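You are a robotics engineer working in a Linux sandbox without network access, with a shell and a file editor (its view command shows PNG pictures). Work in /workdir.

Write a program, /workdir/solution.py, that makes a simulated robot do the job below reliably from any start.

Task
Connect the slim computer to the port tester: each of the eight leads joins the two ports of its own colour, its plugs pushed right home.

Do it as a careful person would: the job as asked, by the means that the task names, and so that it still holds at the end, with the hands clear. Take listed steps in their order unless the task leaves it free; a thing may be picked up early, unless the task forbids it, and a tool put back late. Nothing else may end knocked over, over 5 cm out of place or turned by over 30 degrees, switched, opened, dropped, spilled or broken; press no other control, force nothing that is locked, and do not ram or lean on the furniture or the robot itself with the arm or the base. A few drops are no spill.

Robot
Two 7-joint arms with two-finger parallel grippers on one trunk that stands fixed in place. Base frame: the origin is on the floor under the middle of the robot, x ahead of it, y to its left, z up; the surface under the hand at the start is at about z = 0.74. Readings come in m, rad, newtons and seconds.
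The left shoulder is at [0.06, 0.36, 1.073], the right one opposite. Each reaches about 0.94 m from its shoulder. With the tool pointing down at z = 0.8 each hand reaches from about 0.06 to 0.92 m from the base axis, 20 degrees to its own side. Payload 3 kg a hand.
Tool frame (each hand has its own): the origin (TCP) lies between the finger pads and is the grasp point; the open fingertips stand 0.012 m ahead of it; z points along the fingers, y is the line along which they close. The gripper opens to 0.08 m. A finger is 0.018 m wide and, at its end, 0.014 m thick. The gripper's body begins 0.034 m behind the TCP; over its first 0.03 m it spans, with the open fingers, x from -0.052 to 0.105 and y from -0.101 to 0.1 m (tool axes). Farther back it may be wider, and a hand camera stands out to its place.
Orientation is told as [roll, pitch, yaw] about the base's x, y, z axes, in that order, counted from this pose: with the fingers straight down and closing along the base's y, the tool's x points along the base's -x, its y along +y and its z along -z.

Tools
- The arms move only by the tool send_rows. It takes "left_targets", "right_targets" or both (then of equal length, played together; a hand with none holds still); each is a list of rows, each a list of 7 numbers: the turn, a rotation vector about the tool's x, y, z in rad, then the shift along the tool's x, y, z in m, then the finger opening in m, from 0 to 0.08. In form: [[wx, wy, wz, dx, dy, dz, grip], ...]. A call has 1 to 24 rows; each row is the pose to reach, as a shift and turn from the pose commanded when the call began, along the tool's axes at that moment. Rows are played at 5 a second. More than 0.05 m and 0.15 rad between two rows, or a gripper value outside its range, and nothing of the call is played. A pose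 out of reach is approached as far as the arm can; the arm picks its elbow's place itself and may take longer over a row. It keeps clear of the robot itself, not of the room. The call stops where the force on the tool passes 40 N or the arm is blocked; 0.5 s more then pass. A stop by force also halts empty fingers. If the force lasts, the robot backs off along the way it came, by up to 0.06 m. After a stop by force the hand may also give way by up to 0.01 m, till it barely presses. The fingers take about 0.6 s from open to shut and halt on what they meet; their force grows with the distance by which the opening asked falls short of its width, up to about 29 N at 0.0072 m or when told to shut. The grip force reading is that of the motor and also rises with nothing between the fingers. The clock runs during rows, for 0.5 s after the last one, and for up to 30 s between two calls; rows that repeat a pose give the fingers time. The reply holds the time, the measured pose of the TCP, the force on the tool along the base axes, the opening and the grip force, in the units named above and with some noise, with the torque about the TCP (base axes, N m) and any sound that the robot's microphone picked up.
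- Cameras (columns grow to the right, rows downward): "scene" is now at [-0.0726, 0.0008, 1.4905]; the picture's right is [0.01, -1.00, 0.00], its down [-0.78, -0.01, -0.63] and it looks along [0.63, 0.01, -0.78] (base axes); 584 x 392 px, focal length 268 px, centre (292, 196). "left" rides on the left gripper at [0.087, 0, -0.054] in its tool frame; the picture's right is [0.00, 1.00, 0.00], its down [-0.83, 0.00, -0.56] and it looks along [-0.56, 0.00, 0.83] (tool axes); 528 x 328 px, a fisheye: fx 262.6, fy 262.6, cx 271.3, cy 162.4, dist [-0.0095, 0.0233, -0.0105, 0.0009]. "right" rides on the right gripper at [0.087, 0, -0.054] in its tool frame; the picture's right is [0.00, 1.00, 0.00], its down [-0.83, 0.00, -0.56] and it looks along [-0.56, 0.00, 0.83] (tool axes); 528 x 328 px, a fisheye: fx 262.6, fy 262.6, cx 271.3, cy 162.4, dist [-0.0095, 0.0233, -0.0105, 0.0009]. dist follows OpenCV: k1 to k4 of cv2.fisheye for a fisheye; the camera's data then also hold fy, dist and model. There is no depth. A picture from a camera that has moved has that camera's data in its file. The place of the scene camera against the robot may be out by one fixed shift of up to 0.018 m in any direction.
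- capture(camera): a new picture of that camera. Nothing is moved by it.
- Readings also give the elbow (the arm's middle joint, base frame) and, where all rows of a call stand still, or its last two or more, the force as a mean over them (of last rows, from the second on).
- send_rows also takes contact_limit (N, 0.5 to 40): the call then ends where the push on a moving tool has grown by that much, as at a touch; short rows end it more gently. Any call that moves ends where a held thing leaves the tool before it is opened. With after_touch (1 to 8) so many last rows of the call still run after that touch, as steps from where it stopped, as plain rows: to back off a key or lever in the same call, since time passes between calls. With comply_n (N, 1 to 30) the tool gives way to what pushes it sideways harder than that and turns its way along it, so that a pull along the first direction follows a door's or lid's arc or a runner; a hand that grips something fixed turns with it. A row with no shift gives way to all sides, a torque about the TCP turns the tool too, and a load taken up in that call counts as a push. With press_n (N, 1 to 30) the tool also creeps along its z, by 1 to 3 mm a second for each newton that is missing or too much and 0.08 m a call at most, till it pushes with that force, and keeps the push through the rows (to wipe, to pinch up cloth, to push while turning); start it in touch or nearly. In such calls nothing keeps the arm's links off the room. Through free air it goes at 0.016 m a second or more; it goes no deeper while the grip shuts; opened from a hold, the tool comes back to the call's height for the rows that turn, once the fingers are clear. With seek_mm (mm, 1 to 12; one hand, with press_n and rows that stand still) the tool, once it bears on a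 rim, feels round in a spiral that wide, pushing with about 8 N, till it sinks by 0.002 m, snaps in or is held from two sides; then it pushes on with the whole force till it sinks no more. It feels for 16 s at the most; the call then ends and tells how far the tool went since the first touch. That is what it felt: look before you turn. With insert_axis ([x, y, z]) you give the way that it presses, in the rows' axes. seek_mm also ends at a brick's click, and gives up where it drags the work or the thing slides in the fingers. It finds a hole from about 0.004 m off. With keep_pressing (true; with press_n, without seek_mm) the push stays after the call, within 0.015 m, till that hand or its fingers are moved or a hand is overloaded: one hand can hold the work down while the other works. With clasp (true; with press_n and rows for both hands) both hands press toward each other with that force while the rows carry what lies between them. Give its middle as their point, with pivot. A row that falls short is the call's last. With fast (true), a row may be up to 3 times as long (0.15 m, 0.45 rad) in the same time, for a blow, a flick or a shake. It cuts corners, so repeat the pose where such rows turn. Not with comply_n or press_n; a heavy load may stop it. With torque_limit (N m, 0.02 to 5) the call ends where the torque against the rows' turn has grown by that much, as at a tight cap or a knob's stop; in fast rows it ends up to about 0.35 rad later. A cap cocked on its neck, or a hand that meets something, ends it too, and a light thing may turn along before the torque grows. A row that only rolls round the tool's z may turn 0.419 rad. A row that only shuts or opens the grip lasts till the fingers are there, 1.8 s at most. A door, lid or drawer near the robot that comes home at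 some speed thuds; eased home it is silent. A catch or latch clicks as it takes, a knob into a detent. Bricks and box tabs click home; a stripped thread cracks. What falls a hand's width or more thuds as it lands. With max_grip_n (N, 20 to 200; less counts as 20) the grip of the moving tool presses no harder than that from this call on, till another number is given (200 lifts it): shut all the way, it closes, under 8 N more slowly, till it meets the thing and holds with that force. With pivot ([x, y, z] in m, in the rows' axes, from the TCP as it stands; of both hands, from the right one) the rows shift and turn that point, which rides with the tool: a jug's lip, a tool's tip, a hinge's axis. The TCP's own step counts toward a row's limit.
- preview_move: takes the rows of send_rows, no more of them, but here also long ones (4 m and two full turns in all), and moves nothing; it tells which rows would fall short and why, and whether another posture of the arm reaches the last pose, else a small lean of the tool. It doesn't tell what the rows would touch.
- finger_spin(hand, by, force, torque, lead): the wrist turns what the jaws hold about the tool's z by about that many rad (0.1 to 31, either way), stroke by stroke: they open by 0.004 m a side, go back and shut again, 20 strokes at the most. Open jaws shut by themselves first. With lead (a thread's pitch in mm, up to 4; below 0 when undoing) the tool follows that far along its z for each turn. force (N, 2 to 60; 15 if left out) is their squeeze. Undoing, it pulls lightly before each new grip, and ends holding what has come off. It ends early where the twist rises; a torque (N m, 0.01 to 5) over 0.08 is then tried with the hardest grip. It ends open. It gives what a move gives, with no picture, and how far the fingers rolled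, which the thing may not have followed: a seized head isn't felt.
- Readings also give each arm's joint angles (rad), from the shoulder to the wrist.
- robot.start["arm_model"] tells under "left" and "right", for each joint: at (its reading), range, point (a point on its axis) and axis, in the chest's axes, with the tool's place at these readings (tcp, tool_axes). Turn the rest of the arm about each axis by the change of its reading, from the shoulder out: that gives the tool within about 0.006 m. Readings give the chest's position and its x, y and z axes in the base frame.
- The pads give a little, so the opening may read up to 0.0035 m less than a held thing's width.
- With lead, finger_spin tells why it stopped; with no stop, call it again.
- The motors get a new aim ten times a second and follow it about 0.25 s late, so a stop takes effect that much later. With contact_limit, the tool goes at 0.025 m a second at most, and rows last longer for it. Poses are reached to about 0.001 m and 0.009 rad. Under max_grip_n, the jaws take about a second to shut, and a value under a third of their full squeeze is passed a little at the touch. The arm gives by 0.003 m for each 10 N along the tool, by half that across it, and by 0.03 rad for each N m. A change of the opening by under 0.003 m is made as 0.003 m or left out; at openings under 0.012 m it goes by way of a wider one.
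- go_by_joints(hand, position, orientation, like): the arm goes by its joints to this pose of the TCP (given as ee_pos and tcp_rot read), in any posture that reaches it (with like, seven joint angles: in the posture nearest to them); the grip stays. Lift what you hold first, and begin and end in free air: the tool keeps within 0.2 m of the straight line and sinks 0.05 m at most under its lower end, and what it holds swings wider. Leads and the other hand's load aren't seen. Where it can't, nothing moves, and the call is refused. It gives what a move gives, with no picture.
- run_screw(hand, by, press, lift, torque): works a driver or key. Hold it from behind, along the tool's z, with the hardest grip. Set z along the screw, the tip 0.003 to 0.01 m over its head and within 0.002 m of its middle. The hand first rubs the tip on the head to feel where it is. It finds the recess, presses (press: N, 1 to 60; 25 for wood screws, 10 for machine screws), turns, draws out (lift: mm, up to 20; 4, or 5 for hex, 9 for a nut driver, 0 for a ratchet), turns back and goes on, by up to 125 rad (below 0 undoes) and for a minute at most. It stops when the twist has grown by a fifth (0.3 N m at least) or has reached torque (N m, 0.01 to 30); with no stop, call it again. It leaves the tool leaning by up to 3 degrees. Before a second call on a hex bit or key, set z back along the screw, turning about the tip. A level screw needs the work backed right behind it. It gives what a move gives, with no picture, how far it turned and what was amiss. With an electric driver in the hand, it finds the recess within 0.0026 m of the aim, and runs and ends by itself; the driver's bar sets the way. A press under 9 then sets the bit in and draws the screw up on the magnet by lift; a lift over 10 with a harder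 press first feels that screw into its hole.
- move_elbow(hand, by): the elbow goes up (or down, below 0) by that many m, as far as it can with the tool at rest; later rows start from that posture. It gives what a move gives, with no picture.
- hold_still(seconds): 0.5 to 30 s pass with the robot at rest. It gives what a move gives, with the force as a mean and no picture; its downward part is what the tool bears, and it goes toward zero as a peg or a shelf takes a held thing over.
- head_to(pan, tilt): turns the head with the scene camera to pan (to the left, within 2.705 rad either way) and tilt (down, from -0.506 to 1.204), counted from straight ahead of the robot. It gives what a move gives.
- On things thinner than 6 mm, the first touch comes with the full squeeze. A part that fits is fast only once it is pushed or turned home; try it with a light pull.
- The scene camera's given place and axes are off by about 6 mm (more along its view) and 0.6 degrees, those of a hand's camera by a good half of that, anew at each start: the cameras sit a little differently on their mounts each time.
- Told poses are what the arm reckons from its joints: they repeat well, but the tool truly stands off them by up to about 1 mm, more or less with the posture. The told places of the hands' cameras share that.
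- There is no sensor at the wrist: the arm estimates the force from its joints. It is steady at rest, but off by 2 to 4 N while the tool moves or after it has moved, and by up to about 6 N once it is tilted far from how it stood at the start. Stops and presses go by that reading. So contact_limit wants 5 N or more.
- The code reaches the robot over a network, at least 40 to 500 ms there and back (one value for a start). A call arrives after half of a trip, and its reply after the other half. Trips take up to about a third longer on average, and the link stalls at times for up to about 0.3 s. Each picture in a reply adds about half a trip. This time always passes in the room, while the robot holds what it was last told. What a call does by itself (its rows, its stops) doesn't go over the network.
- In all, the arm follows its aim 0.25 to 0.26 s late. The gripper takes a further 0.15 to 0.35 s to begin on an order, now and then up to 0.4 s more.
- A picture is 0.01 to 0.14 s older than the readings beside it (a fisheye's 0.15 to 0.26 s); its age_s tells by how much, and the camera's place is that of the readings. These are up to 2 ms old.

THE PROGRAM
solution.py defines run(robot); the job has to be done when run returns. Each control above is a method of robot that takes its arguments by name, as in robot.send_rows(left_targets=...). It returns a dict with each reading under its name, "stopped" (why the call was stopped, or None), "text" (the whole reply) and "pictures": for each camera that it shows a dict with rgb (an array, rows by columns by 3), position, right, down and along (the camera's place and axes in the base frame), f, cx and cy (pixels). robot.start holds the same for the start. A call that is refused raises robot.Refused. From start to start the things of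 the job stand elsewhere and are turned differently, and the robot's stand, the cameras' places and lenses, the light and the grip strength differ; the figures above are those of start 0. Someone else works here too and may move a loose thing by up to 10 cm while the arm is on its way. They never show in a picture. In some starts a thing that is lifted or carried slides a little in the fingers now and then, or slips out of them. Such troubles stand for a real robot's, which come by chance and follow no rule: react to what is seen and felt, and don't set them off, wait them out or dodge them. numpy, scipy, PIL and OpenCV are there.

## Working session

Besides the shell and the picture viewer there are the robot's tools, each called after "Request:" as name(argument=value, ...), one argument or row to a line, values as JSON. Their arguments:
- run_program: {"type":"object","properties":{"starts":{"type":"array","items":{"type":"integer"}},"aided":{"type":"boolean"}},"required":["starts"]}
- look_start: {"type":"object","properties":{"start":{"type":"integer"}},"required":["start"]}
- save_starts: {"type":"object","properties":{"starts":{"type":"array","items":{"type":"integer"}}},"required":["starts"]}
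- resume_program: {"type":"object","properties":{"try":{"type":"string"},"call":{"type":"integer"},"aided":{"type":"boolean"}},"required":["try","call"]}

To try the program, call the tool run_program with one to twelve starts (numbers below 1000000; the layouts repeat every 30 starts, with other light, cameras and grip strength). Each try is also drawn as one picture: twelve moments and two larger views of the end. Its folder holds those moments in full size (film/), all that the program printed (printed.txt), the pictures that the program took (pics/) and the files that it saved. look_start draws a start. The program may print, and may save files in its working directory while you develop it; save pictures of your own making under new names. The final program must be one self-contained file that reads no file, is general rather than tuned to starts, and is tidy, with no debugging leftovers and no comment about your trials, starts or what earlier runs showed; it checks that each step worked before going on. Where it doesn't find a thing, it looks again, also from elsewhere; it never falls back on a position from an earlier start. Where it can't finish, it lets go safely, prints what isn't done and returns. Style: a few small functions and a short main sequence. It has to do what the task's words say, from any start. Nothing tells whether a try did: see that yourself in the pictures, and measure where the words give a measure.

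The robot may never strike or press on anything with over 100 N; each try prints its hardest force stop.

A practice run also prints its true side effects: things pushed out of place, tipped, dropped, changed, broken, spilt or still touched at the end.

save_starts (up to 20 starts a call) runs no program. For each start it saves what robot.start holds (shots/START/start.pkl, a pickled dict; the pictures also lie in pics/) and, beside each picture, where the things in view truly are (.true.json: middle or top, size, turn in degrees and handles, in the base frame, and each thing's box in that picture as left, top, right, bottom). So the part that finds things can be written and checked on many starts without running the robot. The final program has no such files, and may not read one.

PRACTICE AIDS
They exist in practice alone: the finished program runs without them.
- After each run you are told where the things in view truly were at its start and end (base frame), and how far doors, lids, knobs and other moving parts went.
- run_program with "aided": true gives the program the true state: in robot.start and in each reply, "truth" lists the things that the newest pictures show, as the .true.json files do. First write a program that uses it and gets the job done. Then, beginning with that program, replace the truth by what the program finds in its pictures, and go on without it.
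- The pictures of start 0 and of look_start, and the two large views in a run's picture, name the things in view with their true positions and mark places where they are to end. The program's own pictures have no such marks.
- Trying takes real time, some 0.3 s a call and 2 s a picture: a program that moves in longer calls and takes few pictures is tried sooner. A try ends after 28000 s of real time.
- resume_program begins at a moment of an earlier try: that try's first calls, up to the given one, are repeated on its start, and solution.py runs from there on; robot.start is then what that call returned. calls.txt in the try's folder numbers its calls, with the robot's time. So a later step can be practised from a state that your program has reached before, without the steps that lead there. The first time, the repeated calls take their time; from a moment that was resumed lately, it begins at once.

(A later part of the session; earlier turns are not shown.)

```bash
cd /workdir; cat dev/p7_handle.py
```

```text
# ---------------------------------------------------------------- handling a plug

Held = namedtuple("Held", "colour frame width square ready")
THINNEST, ON_CABLE = 0.0045, 0.0015  # the least openings at which the fingers hold a plug, or its cable


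def ease_to(hand, frame, limit=9):
    """Go gently to a pose; tell whether nothing was in the way."""
    hand.go(frame, step=0.003, rest=1, contact_limit=limit)
    note("down", np.round(between(frame, hand.tool) * 1000, 1), hand.force, hand.joints)  # dbg
    return np.linalg.norm(between(frame, hand.tool)[:3]) < 0.0025


def seize(hand, plug, way):
    """Take a plug from above or, if the fingers land on a neighbour, sliding in from ahead; tell whether it is held."""
    hand.grip = way.width + 0.006
    hand.go(hand.above(0.09), raised(way.frame, 0.075))
    for ahead in (0, 0.05, 0.075):
        spot = pose(*ahead * level(plug.frame)[:3, 0]) @ way.frame
        if not (hand.fits(spot) and hand.reach(raised(spot, 0.016))):
            break
        if ease_to(hand, spot):
            if ahead: hand.look(); note("SLIDE", ahead)  # dbg
            return (not ahead or ease_to(hand, way.frame, 12)) and shut_on(hand, plug, way)
        hand.look()  # dbg
        hand.go(raised(spot, 0.016))
    return False


def shut_on(hand, plug, way):
    """Shut the fingers and note how the plug sits in them."""
    kind, frame = KINDS[plug.colour], plug.frame
    if way.width == RELIEF_WIDTH:
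        grip_relief(hand)
        finger_fronts = place(hand.tool, grid([FINGER_WIDE / 2], [0], [0, -FINGER_TIP]))
        frame = frame @ pose(kind.body + 0.0005 + local(frame, finger_fronts)[:, 0].max())
    else:
        hand.set_grip(0)
    frame = np.linalg.inv(hand.tool) @ frame
    (x, _, z), (roll, pitch, _) = frame[:3, 3], angles(frame)
    square = -0.0018 < hand.width - way.width < 0.0008
    sits = pose(x, 0, z, roll * (way.width == RELIEF_WIDTH and abs(roll) < 0.3), pitch)
    hand.held = Held(plug.colour, sits, hand.width, square, square and way.direct) if hand.width > THINNEST else None
    note("took", hand.side, plug.colour, hand.width, np.array([x, z, roll, pitch]), hand.force)  # dbg
    if not square or SCENES: hand.look()  # dbg
    return holds(hand)


def grip_relief(hand):
    """Shut the fingers on a strain relief, right up against the plug's body, where it is thickest."""
    last = 0
    for _ in range(3):
        hand.set_grip(RELIEF_WIDTH + 0.003)
        hand.go(pose(*0.003 * level(hand.aim)[:3, 0]) @ hand.aim, step=0.002, rest=1)
        hand.set_grip(0)
        note("   relief", hand.width)  # dbg
        if hand.width > RELIEF_WIDTH - 0.0005 or hand.width < last + 0.00015:
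            break
        last = hand.width


def holds(hand, least=THINNEST):
    return hand.held is not None and hand.width > least


def holds_ready(hand):
    """Whether the plug was taken fit to be inserted, and still sits so."""
    return holds(hand) and hand.held.ready and abs(hand.width - hand.held.width) < 0.0015


def carrying(hand, frame):
    """The hand's pose that puts the held plug at a frame."""
    return frame @ np.linalg.inv(hand.held.frame)


def work_loose(hand, turn):
    """Give way to a cable that is caught on the fingers, and slant them for it to slide off."""
    pull = np.arctan2(hand.force[1], hand.force[0])
    slack = pose(*hand.aim[:2, 3] + 0.04 * np.array([np.cos(pull), np.sin(pull)]), TABLE + 0.13, yaw=heading(hand.aim))
    pivot = pose(*slack[:3, 3], yaw=pull + turn)
    hand.grip = OPEN
    for frame in filter(hand.fits, (slack, pivot @ pose(pitch=-0.7) @ np.linalg.inv(pivot) @ slack)):
        hand.go(frame, contact_limit=TAUT + 4)


def leave(hand):
    """Take the empty hand away from the table, without dragging a lead along."""
    for turn in (0, 1.6, -1.6, 3.1) * 2:
        hand.go(hand.above(0.15), parking_spot(hand), contact_limit=TAUT)
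        if not hand.stopped:
            return park(hand)
        note("CAUGHT", hand.side, hand.numbers(hand.aim), hand.force); hand.look()  # dbg
        work_loose(hand, turn)
    raise Stuck(f"A lead is caught on the {hand.side} hand.")


def peels(hand, colour):
    return hand.tries[colour, "peel"] + hand.other.tries[colour, "peel"]


def may_peel(hand, colour):
    """Whether a lead may be drawn out by one end: nothing is plugged in yet, and it has not been tried too often."""
    return not (hand.home or hand.other.home) and peels(hand, colour) < 6


def peel(hand):
    """If the lead in hand is held fast by a box, draw it out sideways, folding it back along the box's face."""
    ahead, aside, _ = local(hand.middle(), hand.aim[:3, 3]) * (1, hand.out, 1)
    route = [(ahead - 0.08, aside), (-0.16, aside - 0.2), (-0.28, aside - 0.2), (-0.28, min(aside, 0.36))]
    if hand.pins(hand.lead):
        hand.tries[hand.lead, "peel"] += 1
        spots = place(hand.middle(), [(np.clip(x, -0.28, ahead), hand.out * y, 0.05) for x, y in route])
        haul({hand: [pose(*spot, yaw=heading(hand.aim)) for spot in spots]})
        note("PEELED", hand.width, hand.force); hand.look()  # dbg


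def put_down(hand, spot):
    """Carry the held plug low, first away from the boxes, and lay it down as near a spot as its lead allows."""
    kind = KINDS[hand.held.colour]
    height = kind.height if hand.held.square else kind.width
    at = carrying(hand, pose(*spot[:2, 3], TABLE + height / 2 + 0.0005, yaw=heading(spot)))
    fingertips = place(at, grid(fan(FINGER_WIDE / 2, 2), [0], [-FINGER_TIP]))
    at = raised(at, max(TABLE + 0.0015 - fingertips[:, 2].min(), 0))
    over = raised(at, 0.055)
    clear = pose(min(over[0, 3], hand.aim[0, 3]), hand.aim[1, 3], over[2, 3], 0, *angles(hand.aim)[1:])
    haul({hand: [clear, over, raised(at, 0.015)]})
    hand.go(raised(hand.aim, at[2, 3] - hand.aim[2, 3]), step=0.004, contact_limit=8)
    hand.lies[hand.held.colour] = level(hand.tool @ hand.held.frame)
    note("put", hand.numbers(at), np.round(between(at, hand.tool) * 1000, 1), hand.width)  # dbg


def rake(hand, way):
    hand.grip = 0.006
    hand.go(hand.above(0.11), raised(way.frame, 0.1))
    if hand.reach(raised(way.frame, 0.02)):
        hand.go(way.frame, step=0.004, rest=1, contact_limit=12)
        note("rake down", np.round(between(way.frame, hand.tool) * 1000, 1), hand.force, round(apart(way.frame, way.end), 3))  # dbg
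        hand.look()  # dbg
        hand.go(raised(way.end, max(hand.tool[2, 3] - way.end[2, 3] - 0.002, 0)), step=0.008, contact_limit=20)
        hand.look()  # dbg
    hand.go(raised(hand.aim, 0.015), step=0.005)


def tethered(hand, frame, length):
    """The pose, drawn in so that this much cable reaches it if the lead's other end is home."""
    if hand.lead not in hand.other.home:
        return frame
    offset = (frame - hand.other.lead_end(hand.lead))[:3, 3]
    return pose(*offset * min(length / np.linalg.norm(offset) - 1, 0)) @ frame


def tug(hand, way, spot):
    """Lift a plug by its cable and lower it onto a spot."""
    hand.grip = 0.018
    if hand.go(hand.above(0.11), raised(way.frame, 0.09), raised(way.frame, 0.03), step=0.03):
        hand.go(way.frame, step=0.003, rest=1, contact_limit=9)
        hand.set_grip(0)
        note("tug", hand.width, np.round(between(way.frame, hand.tool) * 1000, 1), hand.numbers(way.frame), hand.numbers(spot), way.end[0, 3])  # dbg
        hand.look()  # dbg
        if hand.width > ON_CABLE and haul({hand: [raised(hand.aim, 0.04)]}, step=0.003):
            peel(hand)
            down, height = raised(spot @ way.end, 0.03), min(-way.end[0, 3], 0.2)
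            halfway = pose(*(hand.aim + down)[:2, 3] / 2, TABLE + 0.03 + height, yaw=heading(hand.aim))
            route = (halfway, raised(down @ pose(0.03), height), down)
            haul({hand: [tethered(hand, frame, LEAD + way.end[0, 3] - 0.04) for frame in route]}, step=0.003)
        hand.look()  # dbg


def ease_back(hand, plan, plugs):
    """If the hand's box stands on a lead, note which one and push the box back a little; tell whether it was pushed."""
    lifted = place(hand.box, SLOTS[[0, -1]])[:, 2].max() - TABLE - PORT_HEIGHT
    leads = overlaps(hand, plan, plugs).items()
    colour, depths = max(leads, key=lambda lead: lead[1].max(), default=(None, np.full(2, -1)))
    hand.pinned = colour if lifted > 0.0022 and depths.max() > -0.02 and may_peel(hand, colour) else None
    length = min(max(depths.max(), 0) + 0.01, 0.036 - apart(hand.box, hand.first_box))
    note("overlap", hand.side, np.round(np.array([depths[0], depths[-1], lifted, depths.max()]) * 1000, 1), hand.pinned)  # dbg
    if not hand.pinned or peels(hand, colour) or hand.tries["box"] >= 3 or length < 0.005:
        return False
    touch = level(hand.box) @ pose(0, np.clip(depths[-1] - depths[0], -0.04, 0.04), 0.016)
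    slanted = pose(pitch=-0.5) @ pose(-FINGER_WIDE / 2, 0, FINGER_TIP)
    before, after = (touch @ pose(ahead) @ slanted for ahead in (-0.01, length + 0.004))
    park(hand.other)
    hand.grip = 0
    hand.go(hand.above(0.15), raised(before, 0.07), before, step=0.025)
    hand.tries["box"] += 1 if hand.go(after, step=0.002, rest=1, contact_limit=33) else 3
    note("shoved", np.round((hand.tool - after)[:3, 3] * 1000, 1), hand.force)  # dbg
    hand.go(before, step=0.015)
    return True


def take_back(hand, plug, overlap):
    """Grip a plug as its port needs, clear of the other hand's fingers, which reach so far along it."""
    kind = KINDS[plug.colour]
    back, width = max(kind.body - 0.005, overlap + FINGER_WIDE / 2 + 0.006), kind.width
    if narrow_port(hand, plug.colour):
        back, width = kind.body + FINGER_WIDE / 2 + 0.002, RELIEF_WIDTH
    way = Way("insert", 0, plug.frame @ upright_grasp(hand, plug.colour, back), width, direct=True)
    hand.reach(way.frame)
    hand.look()  # dbg
    shut_on(hand, plug, way)


def hand_over(hand):
    """The other hand takes the held plug by its nose, which squares it, turns it flat if need be and gives it back."""
    helper, colour, meeting = hand.other, hand.held.colour, hand.tool @ hand.held.frame
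    kind, overlap = KINDS[colour], min(-np.linalg.inv(hand.held.frame)[0, 3] - FINGER_WIDE / 2 - 0.006, 0.014)
    nose = pose(FINGER_TIP - overlap, pitch=np.pi / 2) @ pose(yaw=hand.out * np.pi / 2)
    helper.grip = 0.032
    if helper.go(meeting @ pose(0.07) @ nose, step=0.03) and helper.reach(meeting @ nose):
        helper.set_grip(0)
        note("regrip", helper.width, hand.width, np.round(between(meeting @ nose, helper.tool) * 1000, 1), helper.force, helper.joints, hand.joints)  # dbg
        helper.look()  # dbg
        if helper.width > kind.height - 0.003:
            hand.set_grip(0.032)
            hand.held = None
            helper.go(helper.aim, rest=2)
            turn = hand.out * np.pi / 2 * (not kind.round and helper.width > (kind.width + kind.height) / 2 - 0.0007)
            helper.go(*(helper.aim @ pose(yaw=yaw) for yaw in np.linspace(0, turn, 14)), rest=2)
            note("regrip2", helper.width, turn, helper.joints)  # dbg
            take_back(hand, Plug(colour, helper.tool @ np.linalg.inv(nose @ pose(yaw=turn)), 1), overlap)
        helper.set_grip(0.032)
    helper.go(helper.aim @ pose(z=0.07), step=0.015)
    park(helper)


def regrip(hand):
    """Offer the held plug to the other hand, for a new grip on it; tell whether it is then fit to be inserted."""
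    offer = carrying(hand, hand.middle() @ pose(-0.17, hand.out * 0.12, 0.13, pitch=-0.75, yaw=-hand.out * np.pi / 2))
    hand.held, straight = hand.held._replace(ready=False), hand.joints[5] < 0.9
    if straight:  # a wrist this straight would flip over on the way
        hand.read(hand.robot.move_elbow(hand=hand.side, by=-0.13))
    offered = haul({hand: [hand.above(0.12), level(offer)]}) and hand.go(offer, rest=2, contact_limit=hand.pull() + 6)
    if offered and holds(hand):
        hand_over(hand)
    waiting = holds(hand) and gather([hand])
    if straight:
        hand.read(hand.robot.move_elbow(hand=hand.side, by=0.13))
    return waiting and holds_ready(hand)


def gather(hands):
    """Carry the held plugs together to where they wait in front of their boxes."""
    def route(hand):
        wait = carrying(hand, hand.middle() @ pose(-0.13, hand.out * 0.22, 0.09, yaw=hand.out * 0.6))
        return [pose(*0.2 * (wait - hand.aim)[:2, 3]) @ hand.above(0.09), wait]

    return haul({hand: route(hand) for hand in hands})


def check_grip(hand, view):
    """Allow for what the held plug has moved in the fingers; tell whether it is fit to be inserted."""
    held = hand.held
    higher, roll, ragged = front_edge(view, Plug(held.colour, hand.tool @ held.frame, 1))
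    note("   edge", round(higher * 1000, 1), round(roll, 3), round(ragged * 1000, 2))  # dbg
    flat, doubt = not KINDS[held.colour].round, 0.01 if hand.width < 0.007 else 0.025
    if abs(higher) > 0.0035 or flat and (ragged > 0.00025 or abs(roll) > 0.18):
        return False
    higher, roll = higher - np.clip(higher, -0.0007, 0.0007), roll - np.clip(roll, -doubt, doubt)
    hand.held = held._replace(frame=held.frame @ pose(z=higher, roll=flat * roll))
    return True


def wiggle(hand):
    """Take the hand once round a small oval along the box's face."""
    oval = [hand.box[:3, 1:3] @ (0.0012 * np.cos(t), 0.0018 * np.sin(t)) for t in np.arange(9) * np.pi / 4]
    hand.go(*(pose(*shift) @ hand.aim for shift in oval), hand.aim)


def push(hand, home, latched=False):
    """Push the held plug straight in, step by step, and wiggle it if it jams; tell how far it is past home."""
    hand.heard.discard("snap")
    axis, idle, rim = hand.box[:3, 0], hand.force, 0.002 - KINDS[hand.held.colour].tip
    ahead = depth = (hand.aim - home)[:3, 3] @ axis
    jams = 0
    for _ in range(20):
        force, gain = (idle - hand.force) @ axis, (hand.tool - home)[:3, 3] @ axis - depth
        depth, jams = depth + gain, jams + 1 if force > 16.5 and gain < 0.0005 else 0
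        note("   push", np.round(ahead * 1000, 1), np.round((hand.tool - home)[:3, 3] @ hand.box[:3, :3] * 1000, 1), np.round(hand.force @ hand.box[:3, :3], 1), hand.width, jams)  # dbg
        enough = 12 if latched or "snap" in hand.heard else 11 if depth < rim else 30
        if depth > 0.0035 or jams == 3 or force > enough:
            break
        if jams:
            wiggle(hand)
        step = np.clip((20 - force) / 2800, 0, 0.002)
        ahead += step
        if not hand.go(raised(pose(*ahead * axis) @ home, SAG * max(force + 1400 * step, 0)), rest=1):
            break
    hand.go(hand.tool, rest=1)
    return depth


def feel_way_in(hand):
    """Try the port's middle and then round it; tell whether the plug snapped home."""
    colour = hand.held.colour
    for offset in ((0, 0), (0, 0.0015), (0, -0.0015), (0.0015, 0), (-0.0015, 0)):
        port = hand.port(colour) @ pose(0, *offset)
        if not hand.reach(carrying(hand, port @ pose(-KINDS[colour].tip - 0.002))) or not holds_ready(hand):
            break
        depth = push(hand, carrying(hand, port))
        note("pushed", hand.side, colour, offset, round(depth * 1000, 1), hand.heard)  # dbg
        if "snap" in hand.heard or depth > 0:
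            return "snap" in hand.heard
        hand.look()  # dbg
    return False


def release(hand):
    """Open the fingers no wider than the neighbouring plugs allow, and slip them off upward."""
    hand.set_grip(max(hand.width + 0.0031, 0.016 if hand.width < 0.007 else 0.012))
    hand.held = None
    hand.go(raised(hand.aim, 0.024), step=0.004)
    note("   off", hand.force)  # dbg


def plug_in(hand):
    """Put the held plug into its port, let go of it and park; if it will not snap home, go back to wait."""
    colour = hand.held.colour
    tip = KINDS[colour].tip
    hover = raised(carrying(hand, hand.port(colour) @ pose(-0.025)), 0.065)
    if haul({hand: [hover]}) and hand.go(hover, rest=1) and holds_ready(hand):
        view = hand.look()
        if follow_box(hand, view) and check_grip(hand, view):
            if haul({hand: [carrying(hand, hand.port(colour) @ pose(-tip - 0.008))]}) and feel_way_in(hand):
                hand.home.add(colour)
                release(hand)
                leave(hand)
                return True
            hand.go(pose(*-(tip + 0.012) * hand.box[:3, 0]) @ hand.aim, step=0.005)
    gather([hand])
    return False


def press_home(hand, colour, gap, aside):
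    """Take a plug that has crept out of its port by its strain relief and push it back; tell whether it was there."""
    plug = Plug(colour, hand.port(colour) @ pose(-gap, aside - np.clip(aside, -0.002, 0.002)), 1)
    grasp = upright_grasp(hand, colour, KINDS[colour].body + 0.013)
    way = Way("insert", 0, raised(plug.frame @ grasp, -0.001), RELIEF_WIDTH)
    hand.grip = 0.016
    hand.go(hand.above(0.12), raised(way.frame, 0.07), raised(way.frame, 0.02), step=0.02)
    note("PRESS", hand.side, colour, gap, aside)  # dbg
    if hand.go(way.frame, step=0.003, rest=1, contact_limit=9) and shut_on(hand, plug, way):
        push(hand, carrying(hand, hand.port(colour)), latched=gap < 0.004)
    there = hand.width > ON_CABLE
    release(hand)
    return there
```

```bash
cd /workdir; cat dev/p1_core.py dev/p4_hand.py
```

```text
"""Join a computer and a port tester with eight colour-coded leads.

Lengths are in metres and poses are 4 x 4 matrices in the base frame. A box's frame lies in
the middle of its row of ports, x into the box and z up. A plug's frame lies on its shoulder
(where the body meets the metal tip), x toward the tip: when it is home, it is the port's frame.
"""
from collections import Counter, namedtuple
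from contextlib import suppress

import cv2
import numpy as np
from scipy.ndimage import gaussian_filter1d, percentile_filter
from scipy.optimize import linear_sum_assignment
from scipy.sparse.csgraph import dijkstra
from scipy.spatial import cKDTree
from scipy.spatial.transform import Rotation

TABLE, ROOM = 0.74, 0.44
PORT_HEIGHT, PORT_PITCH = 0.042, 0.03
BOX_WIDTH, BOX_DEPTH, TOP = 0.266, 0.16, 0.0301
PATCH_SIDE, PATCH_LOW, PATCH_HIGH, TAG_NEAR, TAG_FAR = 0.0136, -0.014, 0.023, 0.0032, 0.0223
RELIEF_WIDTH, CABLE, LEAD, SAG, TAUT = 0.006, 0.004, 0.56, 1.1e-4, 7
FINGER_THICK, FINGER_WIDE, FINGER_TIP, OPEN = 0.014, 0.018, 0.012, 0.08

Kind = namedtuple("Kind", "tint width height body tip round")
KINDS = {
    "black": Kind((0.34, 0.33, 0.33), 0.012, 0.012, 0.030, 0.010, True),
    "red": Kind((1.34, 0.42, 0.38), 0.020, 0.011, 0.028, 0.009, False),
    "blue": Kind((0.38, 0.63, 1.23), 0.016, 0.009, 0.028, 0.009, False),
    "white": Kind((1.55, 1.49, 1.41), 0.016, 0.009, 0.028, 0.009, False),
    "yellow": Kind((1.62, 1.32, 0.31), 0.015, 0.013, 0.026, 0.014, False),
    "green": Kind((0.58, 1.16, 0.52), 0.010, 0.010, 0.026, 0.014, True),
    "pink": Kind((1.52, 0.98, 1.14), 0.010, 0.010, 0.026, 0.014, True),
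    "orange": Kind((1.53, 0.80, 0.32), 0.010, 0.010, 0.026, 0.014, True),
}
COLOURS = list(KINDS)
FINGERS_DOWN = np.diag([-1.0, 1.0, -1.0, 1.0])


# ---------------------------------------------------------------- geometry

def pose(x=0.0, y=0.0, z=0.0, roll=0.0, pitch=0.0, yaw=0.0):
    m = np.eye(4)
    m[:3, :3] = Rotation.from_euler("xyz", [roll, pitch, yaw]).as_matrix()
    m[:3, 3] = x, y, z
    return m


def twist(change):
    """The pose of a shift (three numbers) and a rotation vector (three more)."""
    m = np.eye(4)
    m[:3, :3] = cv2.Rodrigues(np.array(change[3:], float))[0]
    m[:3, 3] = change[:3]
    return m


def between(a, b):
    """The shift and rotation vector that lead from pose a to pose b, in a's axes."""
    m = np.linalg.inv(a) @ b
    return np.r_[m[:3, 3], Rotation.from_matrix(m[:3, :3]).as_rotvec()]


def place(frame, points):
    return np.asarray(points, float) @ frame[:3, :3].T + frame[:3, 3]


def local(frame, points):
    return (np.asarray(points, float) - frame[:3, 3]) @ frame[:3, :3]


def angles(frame):
    return Rotation.from_matrix(frame[:3, :3]).as_euler("xyz")


def heading(frame):
    return np.arctan2(frame[1, 0], frame[0, 0])


def level(frame):
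    return pose(*frame[:3, 3], yaw=heading(frame))


def raised(frame, height):
    return pose(z=height) @ frame


def apart(a, b):
    """The distance of two frames along the table."""
    return np.linalg.norm(a[:2, 3] - b[:2, 3])


def grid(xs, ys, zs):
    return np.stack(np.meshgrid(xs, ys, zs, indexing="ij"), -1).reshape(-1, 3)


def fan(half, count):
    """So many evenly spaced values from -half to half."""
    return np.linspace(-half, half, count)


def sheet(frame, xs, ys):
    """A grid of points in the plane of a frame's x and y."""
    return place(frame, grid(xs, ys, [0]))


def solve(misfit, spread, start=None, rounds=4):
    """Robust least squares for parameters that are expected within +-spread of zero."""
    spread = np.asarray(spread, float)
    x = np.zeros(len(spread)) if start is None else start / spread
    for _ in range(rounds):
        r = misfit(x * spread)
        slope = np.stack([(misfit((x + e) * spread) - r) * 1e3 for e in np.eye(len(x)) * 1e-3], 1)
        weighted = slope / (1 + (r / 2) ** 2)[:, None]
        x = x - np.linalg.solve(slope.T @ weighted + np.eye(len(x)), weighted.T @ r + x)
    return x * spread


# ---------------------------------------------------------------- pictures

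class View:
    """A hand camera's picture; `mount` corrects the told place of the camera."""

    def __init__(self, picture, mount):
        self.lens = picture
        self.rgb = picture["rgb"].astype(np.float32)
        axes = np.array([picture["right"], picture["down"], picture["along"]]).T
        self.told = pose(*picture["position"])
        self.told[:3, :3] = Rotation.from_matrix(axes).as_matrix()
        self.frame = self.told @ twist(mount)
        self.hidden = np.zeros(self.rgb.shape[:2], np.uint8)

    def project(self, points):
        p, k = local(self.frame, points), self.lens["dist"]
        r = np.hypot(p[..., 0], p[..., 1]) + 1e-12
        t = np.arctan2(r, p[..., 2])
        gain = t * np.polyval([k[3], k[2], k[1], k[0], 1], t * t) / r
        focal, centre = [self.lens["f"], self.lens["fy"]], [self.lens["cx"], self.lens["cy"]]
        return p[..., :2] * gain[..., None] * focal + centre

    def shows(self, pixels):
        height, width = self.rgb.shape[:2]
        u, v = pixels[..., 0], pixels[..., 1]
        inside_lens = np.hypot(u - self.lens["cx"], v - self.lens["cy"]) < 1.03 * self.lens["f"]
        return inside_lens & (u > 2) & (u < width - 3) & (v > 2) & (v < height - 3)

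    def hide(self, frame, xs, ys, zs):
        """Mark what a cuboid covers."""
        for low, high in zip(ys[:-1], ys[1:]):
            corners = self.project(place(frame, grid(xs, [low, high], zs)))
            cv2.fillConvexPoly(self.hidden, cv2.convexHull(np.int32(np.round(corners))), 1)

    def sample(self, pixels):
        rows = pixels.reshape(len(pixels), -1, 2).astype(np.float32)
        return cv2.remap(self.rgb, rows, None, cv2.INTER_CUBIC).reshape(*pixels.shape[:-1], 3)

    def colour_at(self, points):
        return self.sample(self.project(points))


def ramp(value, zero, one):
    return np.clip((value - zero) / (one - zero), 0, 1)


def chroma(rgb):
    """Hue and saturation as the angle and length of a complex number."""
    return np.asarray(rgb, np.float32) @ np.exp(2j * np.pi / 3 * np.arange(3)).astype(np.complex64)


def likeness(rgb, grey):
    """How much each pixel looks like each lead's colour, given the table's grey."""
    seen = np.float32(rgb / grey)
    tints = np.array([kind.tint for kind in KINDS.values()], np.float32)
    shade = np.clip(seen.max(-1, keepdims=True) / 0.9, 0.45, 1)
    share = chroma(seen)[..., None] / shade / chroma(tints)
    like = ramp(abs(np.angle(share)), 0.27, 0.14) * ramp(abs(share), 0.15, 0.75)
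    white = np.minimum(KINDS["white"].tint[0], 255 / grey[..., 0]).clip(1.08) - 1
    dull = ramp(abs(chroma(seen)) / (seen.mean(-1) + 0.3), 0.22, 0.14)
    like[..., COLOURS.index("white")] = dull * ramp((seen[..., 0] - 1) / white, 0.25, 0.7)
    like[..., COLOURS.index("black")] = dull * ramp(seen.mean(-1), 0.62, 0.42)
    return like.astype(np.float32)


def table_grey(rgb):
    """The commonest dull colour among the given pixels."""
    rgb = rgb.reshape(-1, 3)
    dull = rgb[(np.ptp(rgb, axis=1) < 0.3 * rgb.max(1)) & (rgb.max(1) > 45)]
    return np.median(dull, 0) if len(dull) else np.full(3, 128, np.float32)


# ---------------------------------------------------------------- the hands

ARM, WRIST, POSTURE = 0.716, (0.088, 0.207), [-0.7, -0.3, 0.8, 2.3, 0.35, 0.9, -0.3]
HULL = np.vstack([grid(fan(0.016, 5), fan(0.095, 19), [0.033]),
                  grid(fan(0.025, 7), fan(0.103, 19), [0.052]),
                  grid(fan(0.032, 7), fan(0.103, 19), [0.075]),
                  grid([-0.07, -0.05, 0.03, 0.054], [-0.024, 0, 0.024], [0.044]),
                  np.linspace((-0.088, -0.026, 0.044), (-0.108, -0.026, 0.062), 5),
                  np.linspace((-0.088, 0.026, 0.044), (-0.108, 0.026, 0.062), 5),
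                  grid([-0.01, 0.01], [-0.027, 0.027], [-0.012, 0.005]), grid([-0.01, 0.01], [-0.04, 0.04], [0.02])])


class Stuck(Exception):
    """The job cannot go on."""


class Hand:
    """One arm with its camera and its box. Its frame has x ahead of the camera and z up the hand."""

    def __init__(self, robot, side):
        self.robot, self.side, self.out = robot, side, 1 if side == "left" else -1
        self.shoulder = pose(*np.add(robot.start["chest position"], robot.start["arm_model"][side]["point"][0]))
        self.other = self.box = self.first_box = self.edge = None
        self.mount, self.order, self.home, self.proud = np.zeros(6), [], set(), set()
        self.grip, self.lead, self.held, self.pinned = OPEN, None, None, None
        self.heard, self.tries, self.tried, self.lies = set(), Counter(), [], {}
        self.read(robot.start)
        self.aim, self.yaw, self.stopped = self.tool, heading(self.tool), False

    def read(self, reply):
        self.tool = pose(*reply[f"{self.side}_ee_pos"], *reply[f"{self.side}_tcp_rot"])
        self.force = np.array(reply[f"{self.side}_wrist_force"])
        self.width, self.joints = reply[f"{self.side}_width"], np.array(reply[f"{self.side}_joint angles"])
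        self.listen(reply)

    def listen(self, reply):
        """A plug snaps as it goes home and pops as it comes out."""
        sounds = "".join(line for line in reply["text"].splitlines() if line.startswith("heard"))
        self.heard.update(sound for sound in ("snap", "pop") if sound in sounds)

    def bearing(self, frame):
        """The direction from the shoulder to a pose."""
        ahead, aside = frame[:2, 3] - self.shoulder[:2, 3]
        return np.arctan2(aside, ahead)

    def reaches(self, frame, margin=0.005):
        """Whether the arm is long enough for a pose, going by where its wrist would be."""
        x, y, z = local(frame, self.shoulder[:3, 3])
        return np.hypot(np.hypot(x, y) - WRIST[0], z - WRIST[1]) < ARM - margin

    def leaning(self, frame):
        """The pose, leaning toward the shoulder as far as it must to be within reach."""
        pivot = pose(*frame[:3, 3], yaw=self.bearing(frame))
        leaned = (pivot @ pose(pitch=-lean) @ np.linalg.inv(pivot) @ frame for lean in np.arange(0, 0.6, 0.02))
        return next((option for option in leaned if self.reaches(option, 0)), frame)

    def numbers(self, frame, last_yaw=0.0):
        """A pose as six numbers, with the yaw counted so that the wrist gets there from the last one."""
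        roll, pitch, yaw = angles(frame)
        yaws = yaw + 2 * np.pi * np.arange(-1, 2)
        strain = np.maximum(abs(self.out * (yaws - self.bearing(frame)) + 0.6) - 2.9, 0)
        return np.array([*frame[:3, 3], roll, pitch, yaws[np.argmin(abs(yaws - last_yaw) + 12 * strain)]])

    def rows(self, frames):
        changes = [between(self.aim @ FINGERS_DOWN, frame @ FINGERS_DOWN) for frame in frames]
        return [[*map(float, change[3:]), *map(float, change[:3]), float(self.grip)] for change in changes]

    def played(self, frames, reply):
        """Take in the reply to these poses; tell whether the hand went all the way."""
        self.read(reply)
        short = "out of reach" in reply["text"] and np.linalg.norm(between(frames[-1], self.tool)) > 0.003
        self.stopped = bool(reply["stopped"])
        self.aim = self.tool if self.stopped or short else frames[-1]
        self.yaw = np.unwrap([self.yaw, *map(heading, frames), heading(self.aim)])[-1]
        return not (self.stopped or short)

    def go(self, *frames, **how):
        return move({self: frames}, **how)

    def reach(self, goal):
        """Go to a pose in free air and take out what the arm misses it by."""
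        arrived = self.go(goal, step=0.02, rest=1)
        miss = between(self.aim, self.tool)
        if arrived and (np.linalg.norm(miss[:3]) > 0.0009 or np.linalg.norm(miss[3:]) > 0.012):
            self.aim = self.aim @ twist(0.7 * miss)
            arrived = self.go(goal, rest=1)
        return arrived

        self.grip = opening
        return self.go(self.aim, rest=3)

    def above(self, height):
        """The present pose, at least so high over the table."""
        return raised(self.aim, max(TABLE + height - self.aim[2, 3], 0))

    def look(self):
        reply = self.robot.capture(camera=self.side)
        self.listen(reply)
        view = View(reply["pictures"][self.side], self.mount)
        for side in (1, -1):
            span = side * (self.width / 2 + np.array([-0.002, FINGER_THICK + 0.003]))
            view.hide(self.tool, [-0.011, 0.011], span, [-FINGER_TIP - 0.002, 0.01])
            view.hide(self.tool, [-0.011, 0.011], span + side * 0.012, [0.006, 0.04])
        return view

    def port(self, colour):
        return self.box @ pose(*SLOTS[self.order.index(colour)])

    def lead_end(self, colour):
        """Where the cable of a lead ends on this hand's side, as last known."""
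        if self.held:
            return self.aim @ pose(-0.02)
        if colour in self.home:
            return self.port(colour) @ pose(-0.06)
        return self.lies.get(colour, self.box @ pose(-0.2)) @ pose(-0.04)

    def pins(self, colour):
        """Whether a lead is under one of the boxes, or has an end where no hand can get at it."""
        return colour in (self.pinned, self.other.pinned)

    def pull(self):
        """How hard the lead in hand may be drawn: least when its other end is home, more when it has snagged before."""
        if self.lead in self.other.home:
            return TAUT
        return min(TAUT + 2 * self.tries[self.lead, "snag"], 2 * TAUT) if self.home or self.other.home else 3 * TAUT

    def middle(self):
        """The frame on the table between the two boxes' faces."""
        yaw = 0 if self.edge is None else heading(self.edge)
        return pose(*(self.box[:2, 3] + self.other.box[:2, 3]) / 2, TABLE, yaw=yaw)

    def off_shoulder(self, frame, least=0.28):
        """The pose, moved ahead if the arm cannot fold that far."""
        ahead, aside = frame[:2, 3] - self.shoulder[:2, 3]
        return pose(max(np.sqrt(max(least ** 2 - aside ** 2, 0)) - ahead, 0)) @ frame

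    def fits(self, frame, margin=0.0):
        """Whether the hand can stand at a pose, clear of the boxes, their plugs and the things at the sides."""
        hull = place(frame, HULL)
        for hand in (self, self.other):
            x, y, z = local(hand.box, hull).T
            over_box = (x > -0.002 - margin) & (x < BOX_DEPTH) & (abs(y) < BOX_WIDTH / 2 + 0.003 + margin)
            if (z[over_box] < TOP + 0.003).any():
                return False
            for colour in hand.home:
                aside = abs(y - SLOTS[hand.order.index(colour), 1])
                over_plug = (x > -0.034 - margin) & (x < 0) & (aside < 0.016 + margin)
                if (z[over_plug] < KINDS[colour].height / 2 + 0.001).any():
                    return False
        within = abs(local(self.middle(), hull)[:, 1]).max() < ROOM + 0.04 - margin
        return within and apart(frame, self.shoulder) > 0.225 + margin and self.reaches(frame, 0)


def move(routes, step=0.045, rest=0, **limits):
    """Take each hand through its poses, all in step; tell whether they got there."""
    hands = list(routes)
    tracks = {hand: [np.r_[hand.aim[:3, 3], angles(hand.aim)[:2], hand.yaw]] for hand in hands}
    for goals in zip(*routes.values()):
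        last = {hand: track[-1] for hand, track in tracks.items()}
        legs = {hand: hand.numbers(hand.leaning(goal), last[hand][5]) - last[hand] for hand, goal in zip(hands, goals)}
        count = max(int(max(np.linalg.norm(leg[:3]) / step, abs(leg[3:]).sum() / 0.14)) + 1 for leg in legs.values())
        for hand, leg in legs.items():
            tracks[hand] += [last[hand] + leg * (i + 1) / count for i in range(count)]
    tracks = {hand: [pose(*at) for at in track[1:] + track[-1:] * rest] for hand, track in tracks.items()}
    for first in range(0, len(tracks[hands[0]]), 22):
        parts = {hand: track[first:first + 22] for hand, track in tracks.items()}
        reply = hands[0].robot.send_rows(**{f"{h.side}_targets": h.rows(part) for h, part in parts.items()}, **limits)
        if not all([hand.played(part, reply) for hand, part in parts.items()]):
            return False
    return True


def haul(routes, step=0.02):
    """Move with a lead in tow; if it goes taut, stop and give it some slack."""
    starts = {hand: hand.aim for hand in routes}
    if move(routes, step, contact_limit=max(hand.pull() for hand in routes)):
        return True
    for hand in routes:
        hand.tries[hand.lead, "snag"] += 1
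    note("TAUT", *[x for h in routes for x in (h.side, h.numbers(starts[h])[:3].round(3), h.numbers(h.aim).round(3), h.force)])  # dbg
    for h in routes: h.look()  # dbg
    move({hand: [pose(*0.25 * (start - hand.aim)[:3, 3]) @ hand.aim] for hand, start in starts.items()}, step=0.02)
    return False


def parking_spot(hand):
    return pose(0.48, hand.out * 0.5, TABLE + 0.28)


def park(*hands):
    """Take the hands out of the way, and the arms back to their usual posture."""
    move({hand: [hand.above(0.2), parking_spot(hand)] for hand in hands}, step=0.04)
    for hand in hands:
        if abs(hand.joints - POSTURE).max() > 0.9:
            with suppress(hand.robot.Refused):
                spot = parking_spot(hand)[:3, 3].tolist()
                hand.read(hand.robot.go_by_joints(hand=hand.side, position=spot, orientation=[0, 0, 0], like=POSTURE))
                hand.aim, hand.yaw = hand.tool, heading(hand.tool)


def box_looks(hand):
    return [pose(x, hand.out * y, TABLE + 0.26) for x, y in ((0.55, 0.16), (0.62, 0.1), (0.48, 0.22), (0.66, 0.2))]


def study_box(hand, first_look):
    """Find the hand's box, read its colours and calibrate the camera on it."""
    hand.go(first_look, rest=2)
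    box, score = spot_box(hand.look(), pose(*first_look[:2, 3] + (0.12, 0), TABLE + PORT_HEIGHT), wide=True)
    if score < 3 or hand.out * box[1, 3] < 0:
        return False
    views, boxes, order = [], [], None
    for stand in BOX_VIEWS:
        hand.go(level(box) @ pose(*stand), rest=2)
        views.append(hand.look())
        boxes.append(locate_box(views[-1], boxes[0] if boxes else box, order)[0])
        box = pose(*boxes[0][:2, 3], TABLE + PORT_HEIGHT, yaw=heading(boxes[0]))
        order = port_colours(views[0], boxes[0])
    hand.go(hand.above(0.2))
    mount, box, error = calibrate(views, boxes)
    note(hand.side, round(score, 1), "".join(c[:3] for c in order), np.round(mount * 1000, 1), hand.numbers(box), round(error, 2), np.max([agreement(v, box, order) for v in views], 0).round(1))  # dbg
    if error < 0.45 and agreement(views[0], box, order).mean() > 0.6 and abs(box[2, 3] - TABLE - PORT_HEIGHT) < 0.016:
        hand.mount, hand.box, hand.first_box, hand.order = mount, box, box, order
    return hand.box is not None


def follow_box(hand, view):
    """Bring the box's frame up to date, searching ever wider; tell whether the view shows the box."""
    box, support = fit_box(view, hand.box, KNOWN_BOX)
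    for yaw, enough in ((0, 115), (0.55, 55), (-0.55, 55)):
        if support < enough or agreement(view, box, hand.order).mean() < 0.3:
            box, support = locate_box(view, hand.box @ pose(yaw=yaw), hand.order, wide=True)
    note("box", hand.side, support, np.round(between(hand.box, box) * 1000, 1), round(float(agreement(view, box, hand.order).mean()), 2))  # dbg
    if support < 55 or agreement(view, box, hand.order).mean() < 0.3:
        return False
    hand.box = box
    return True
```

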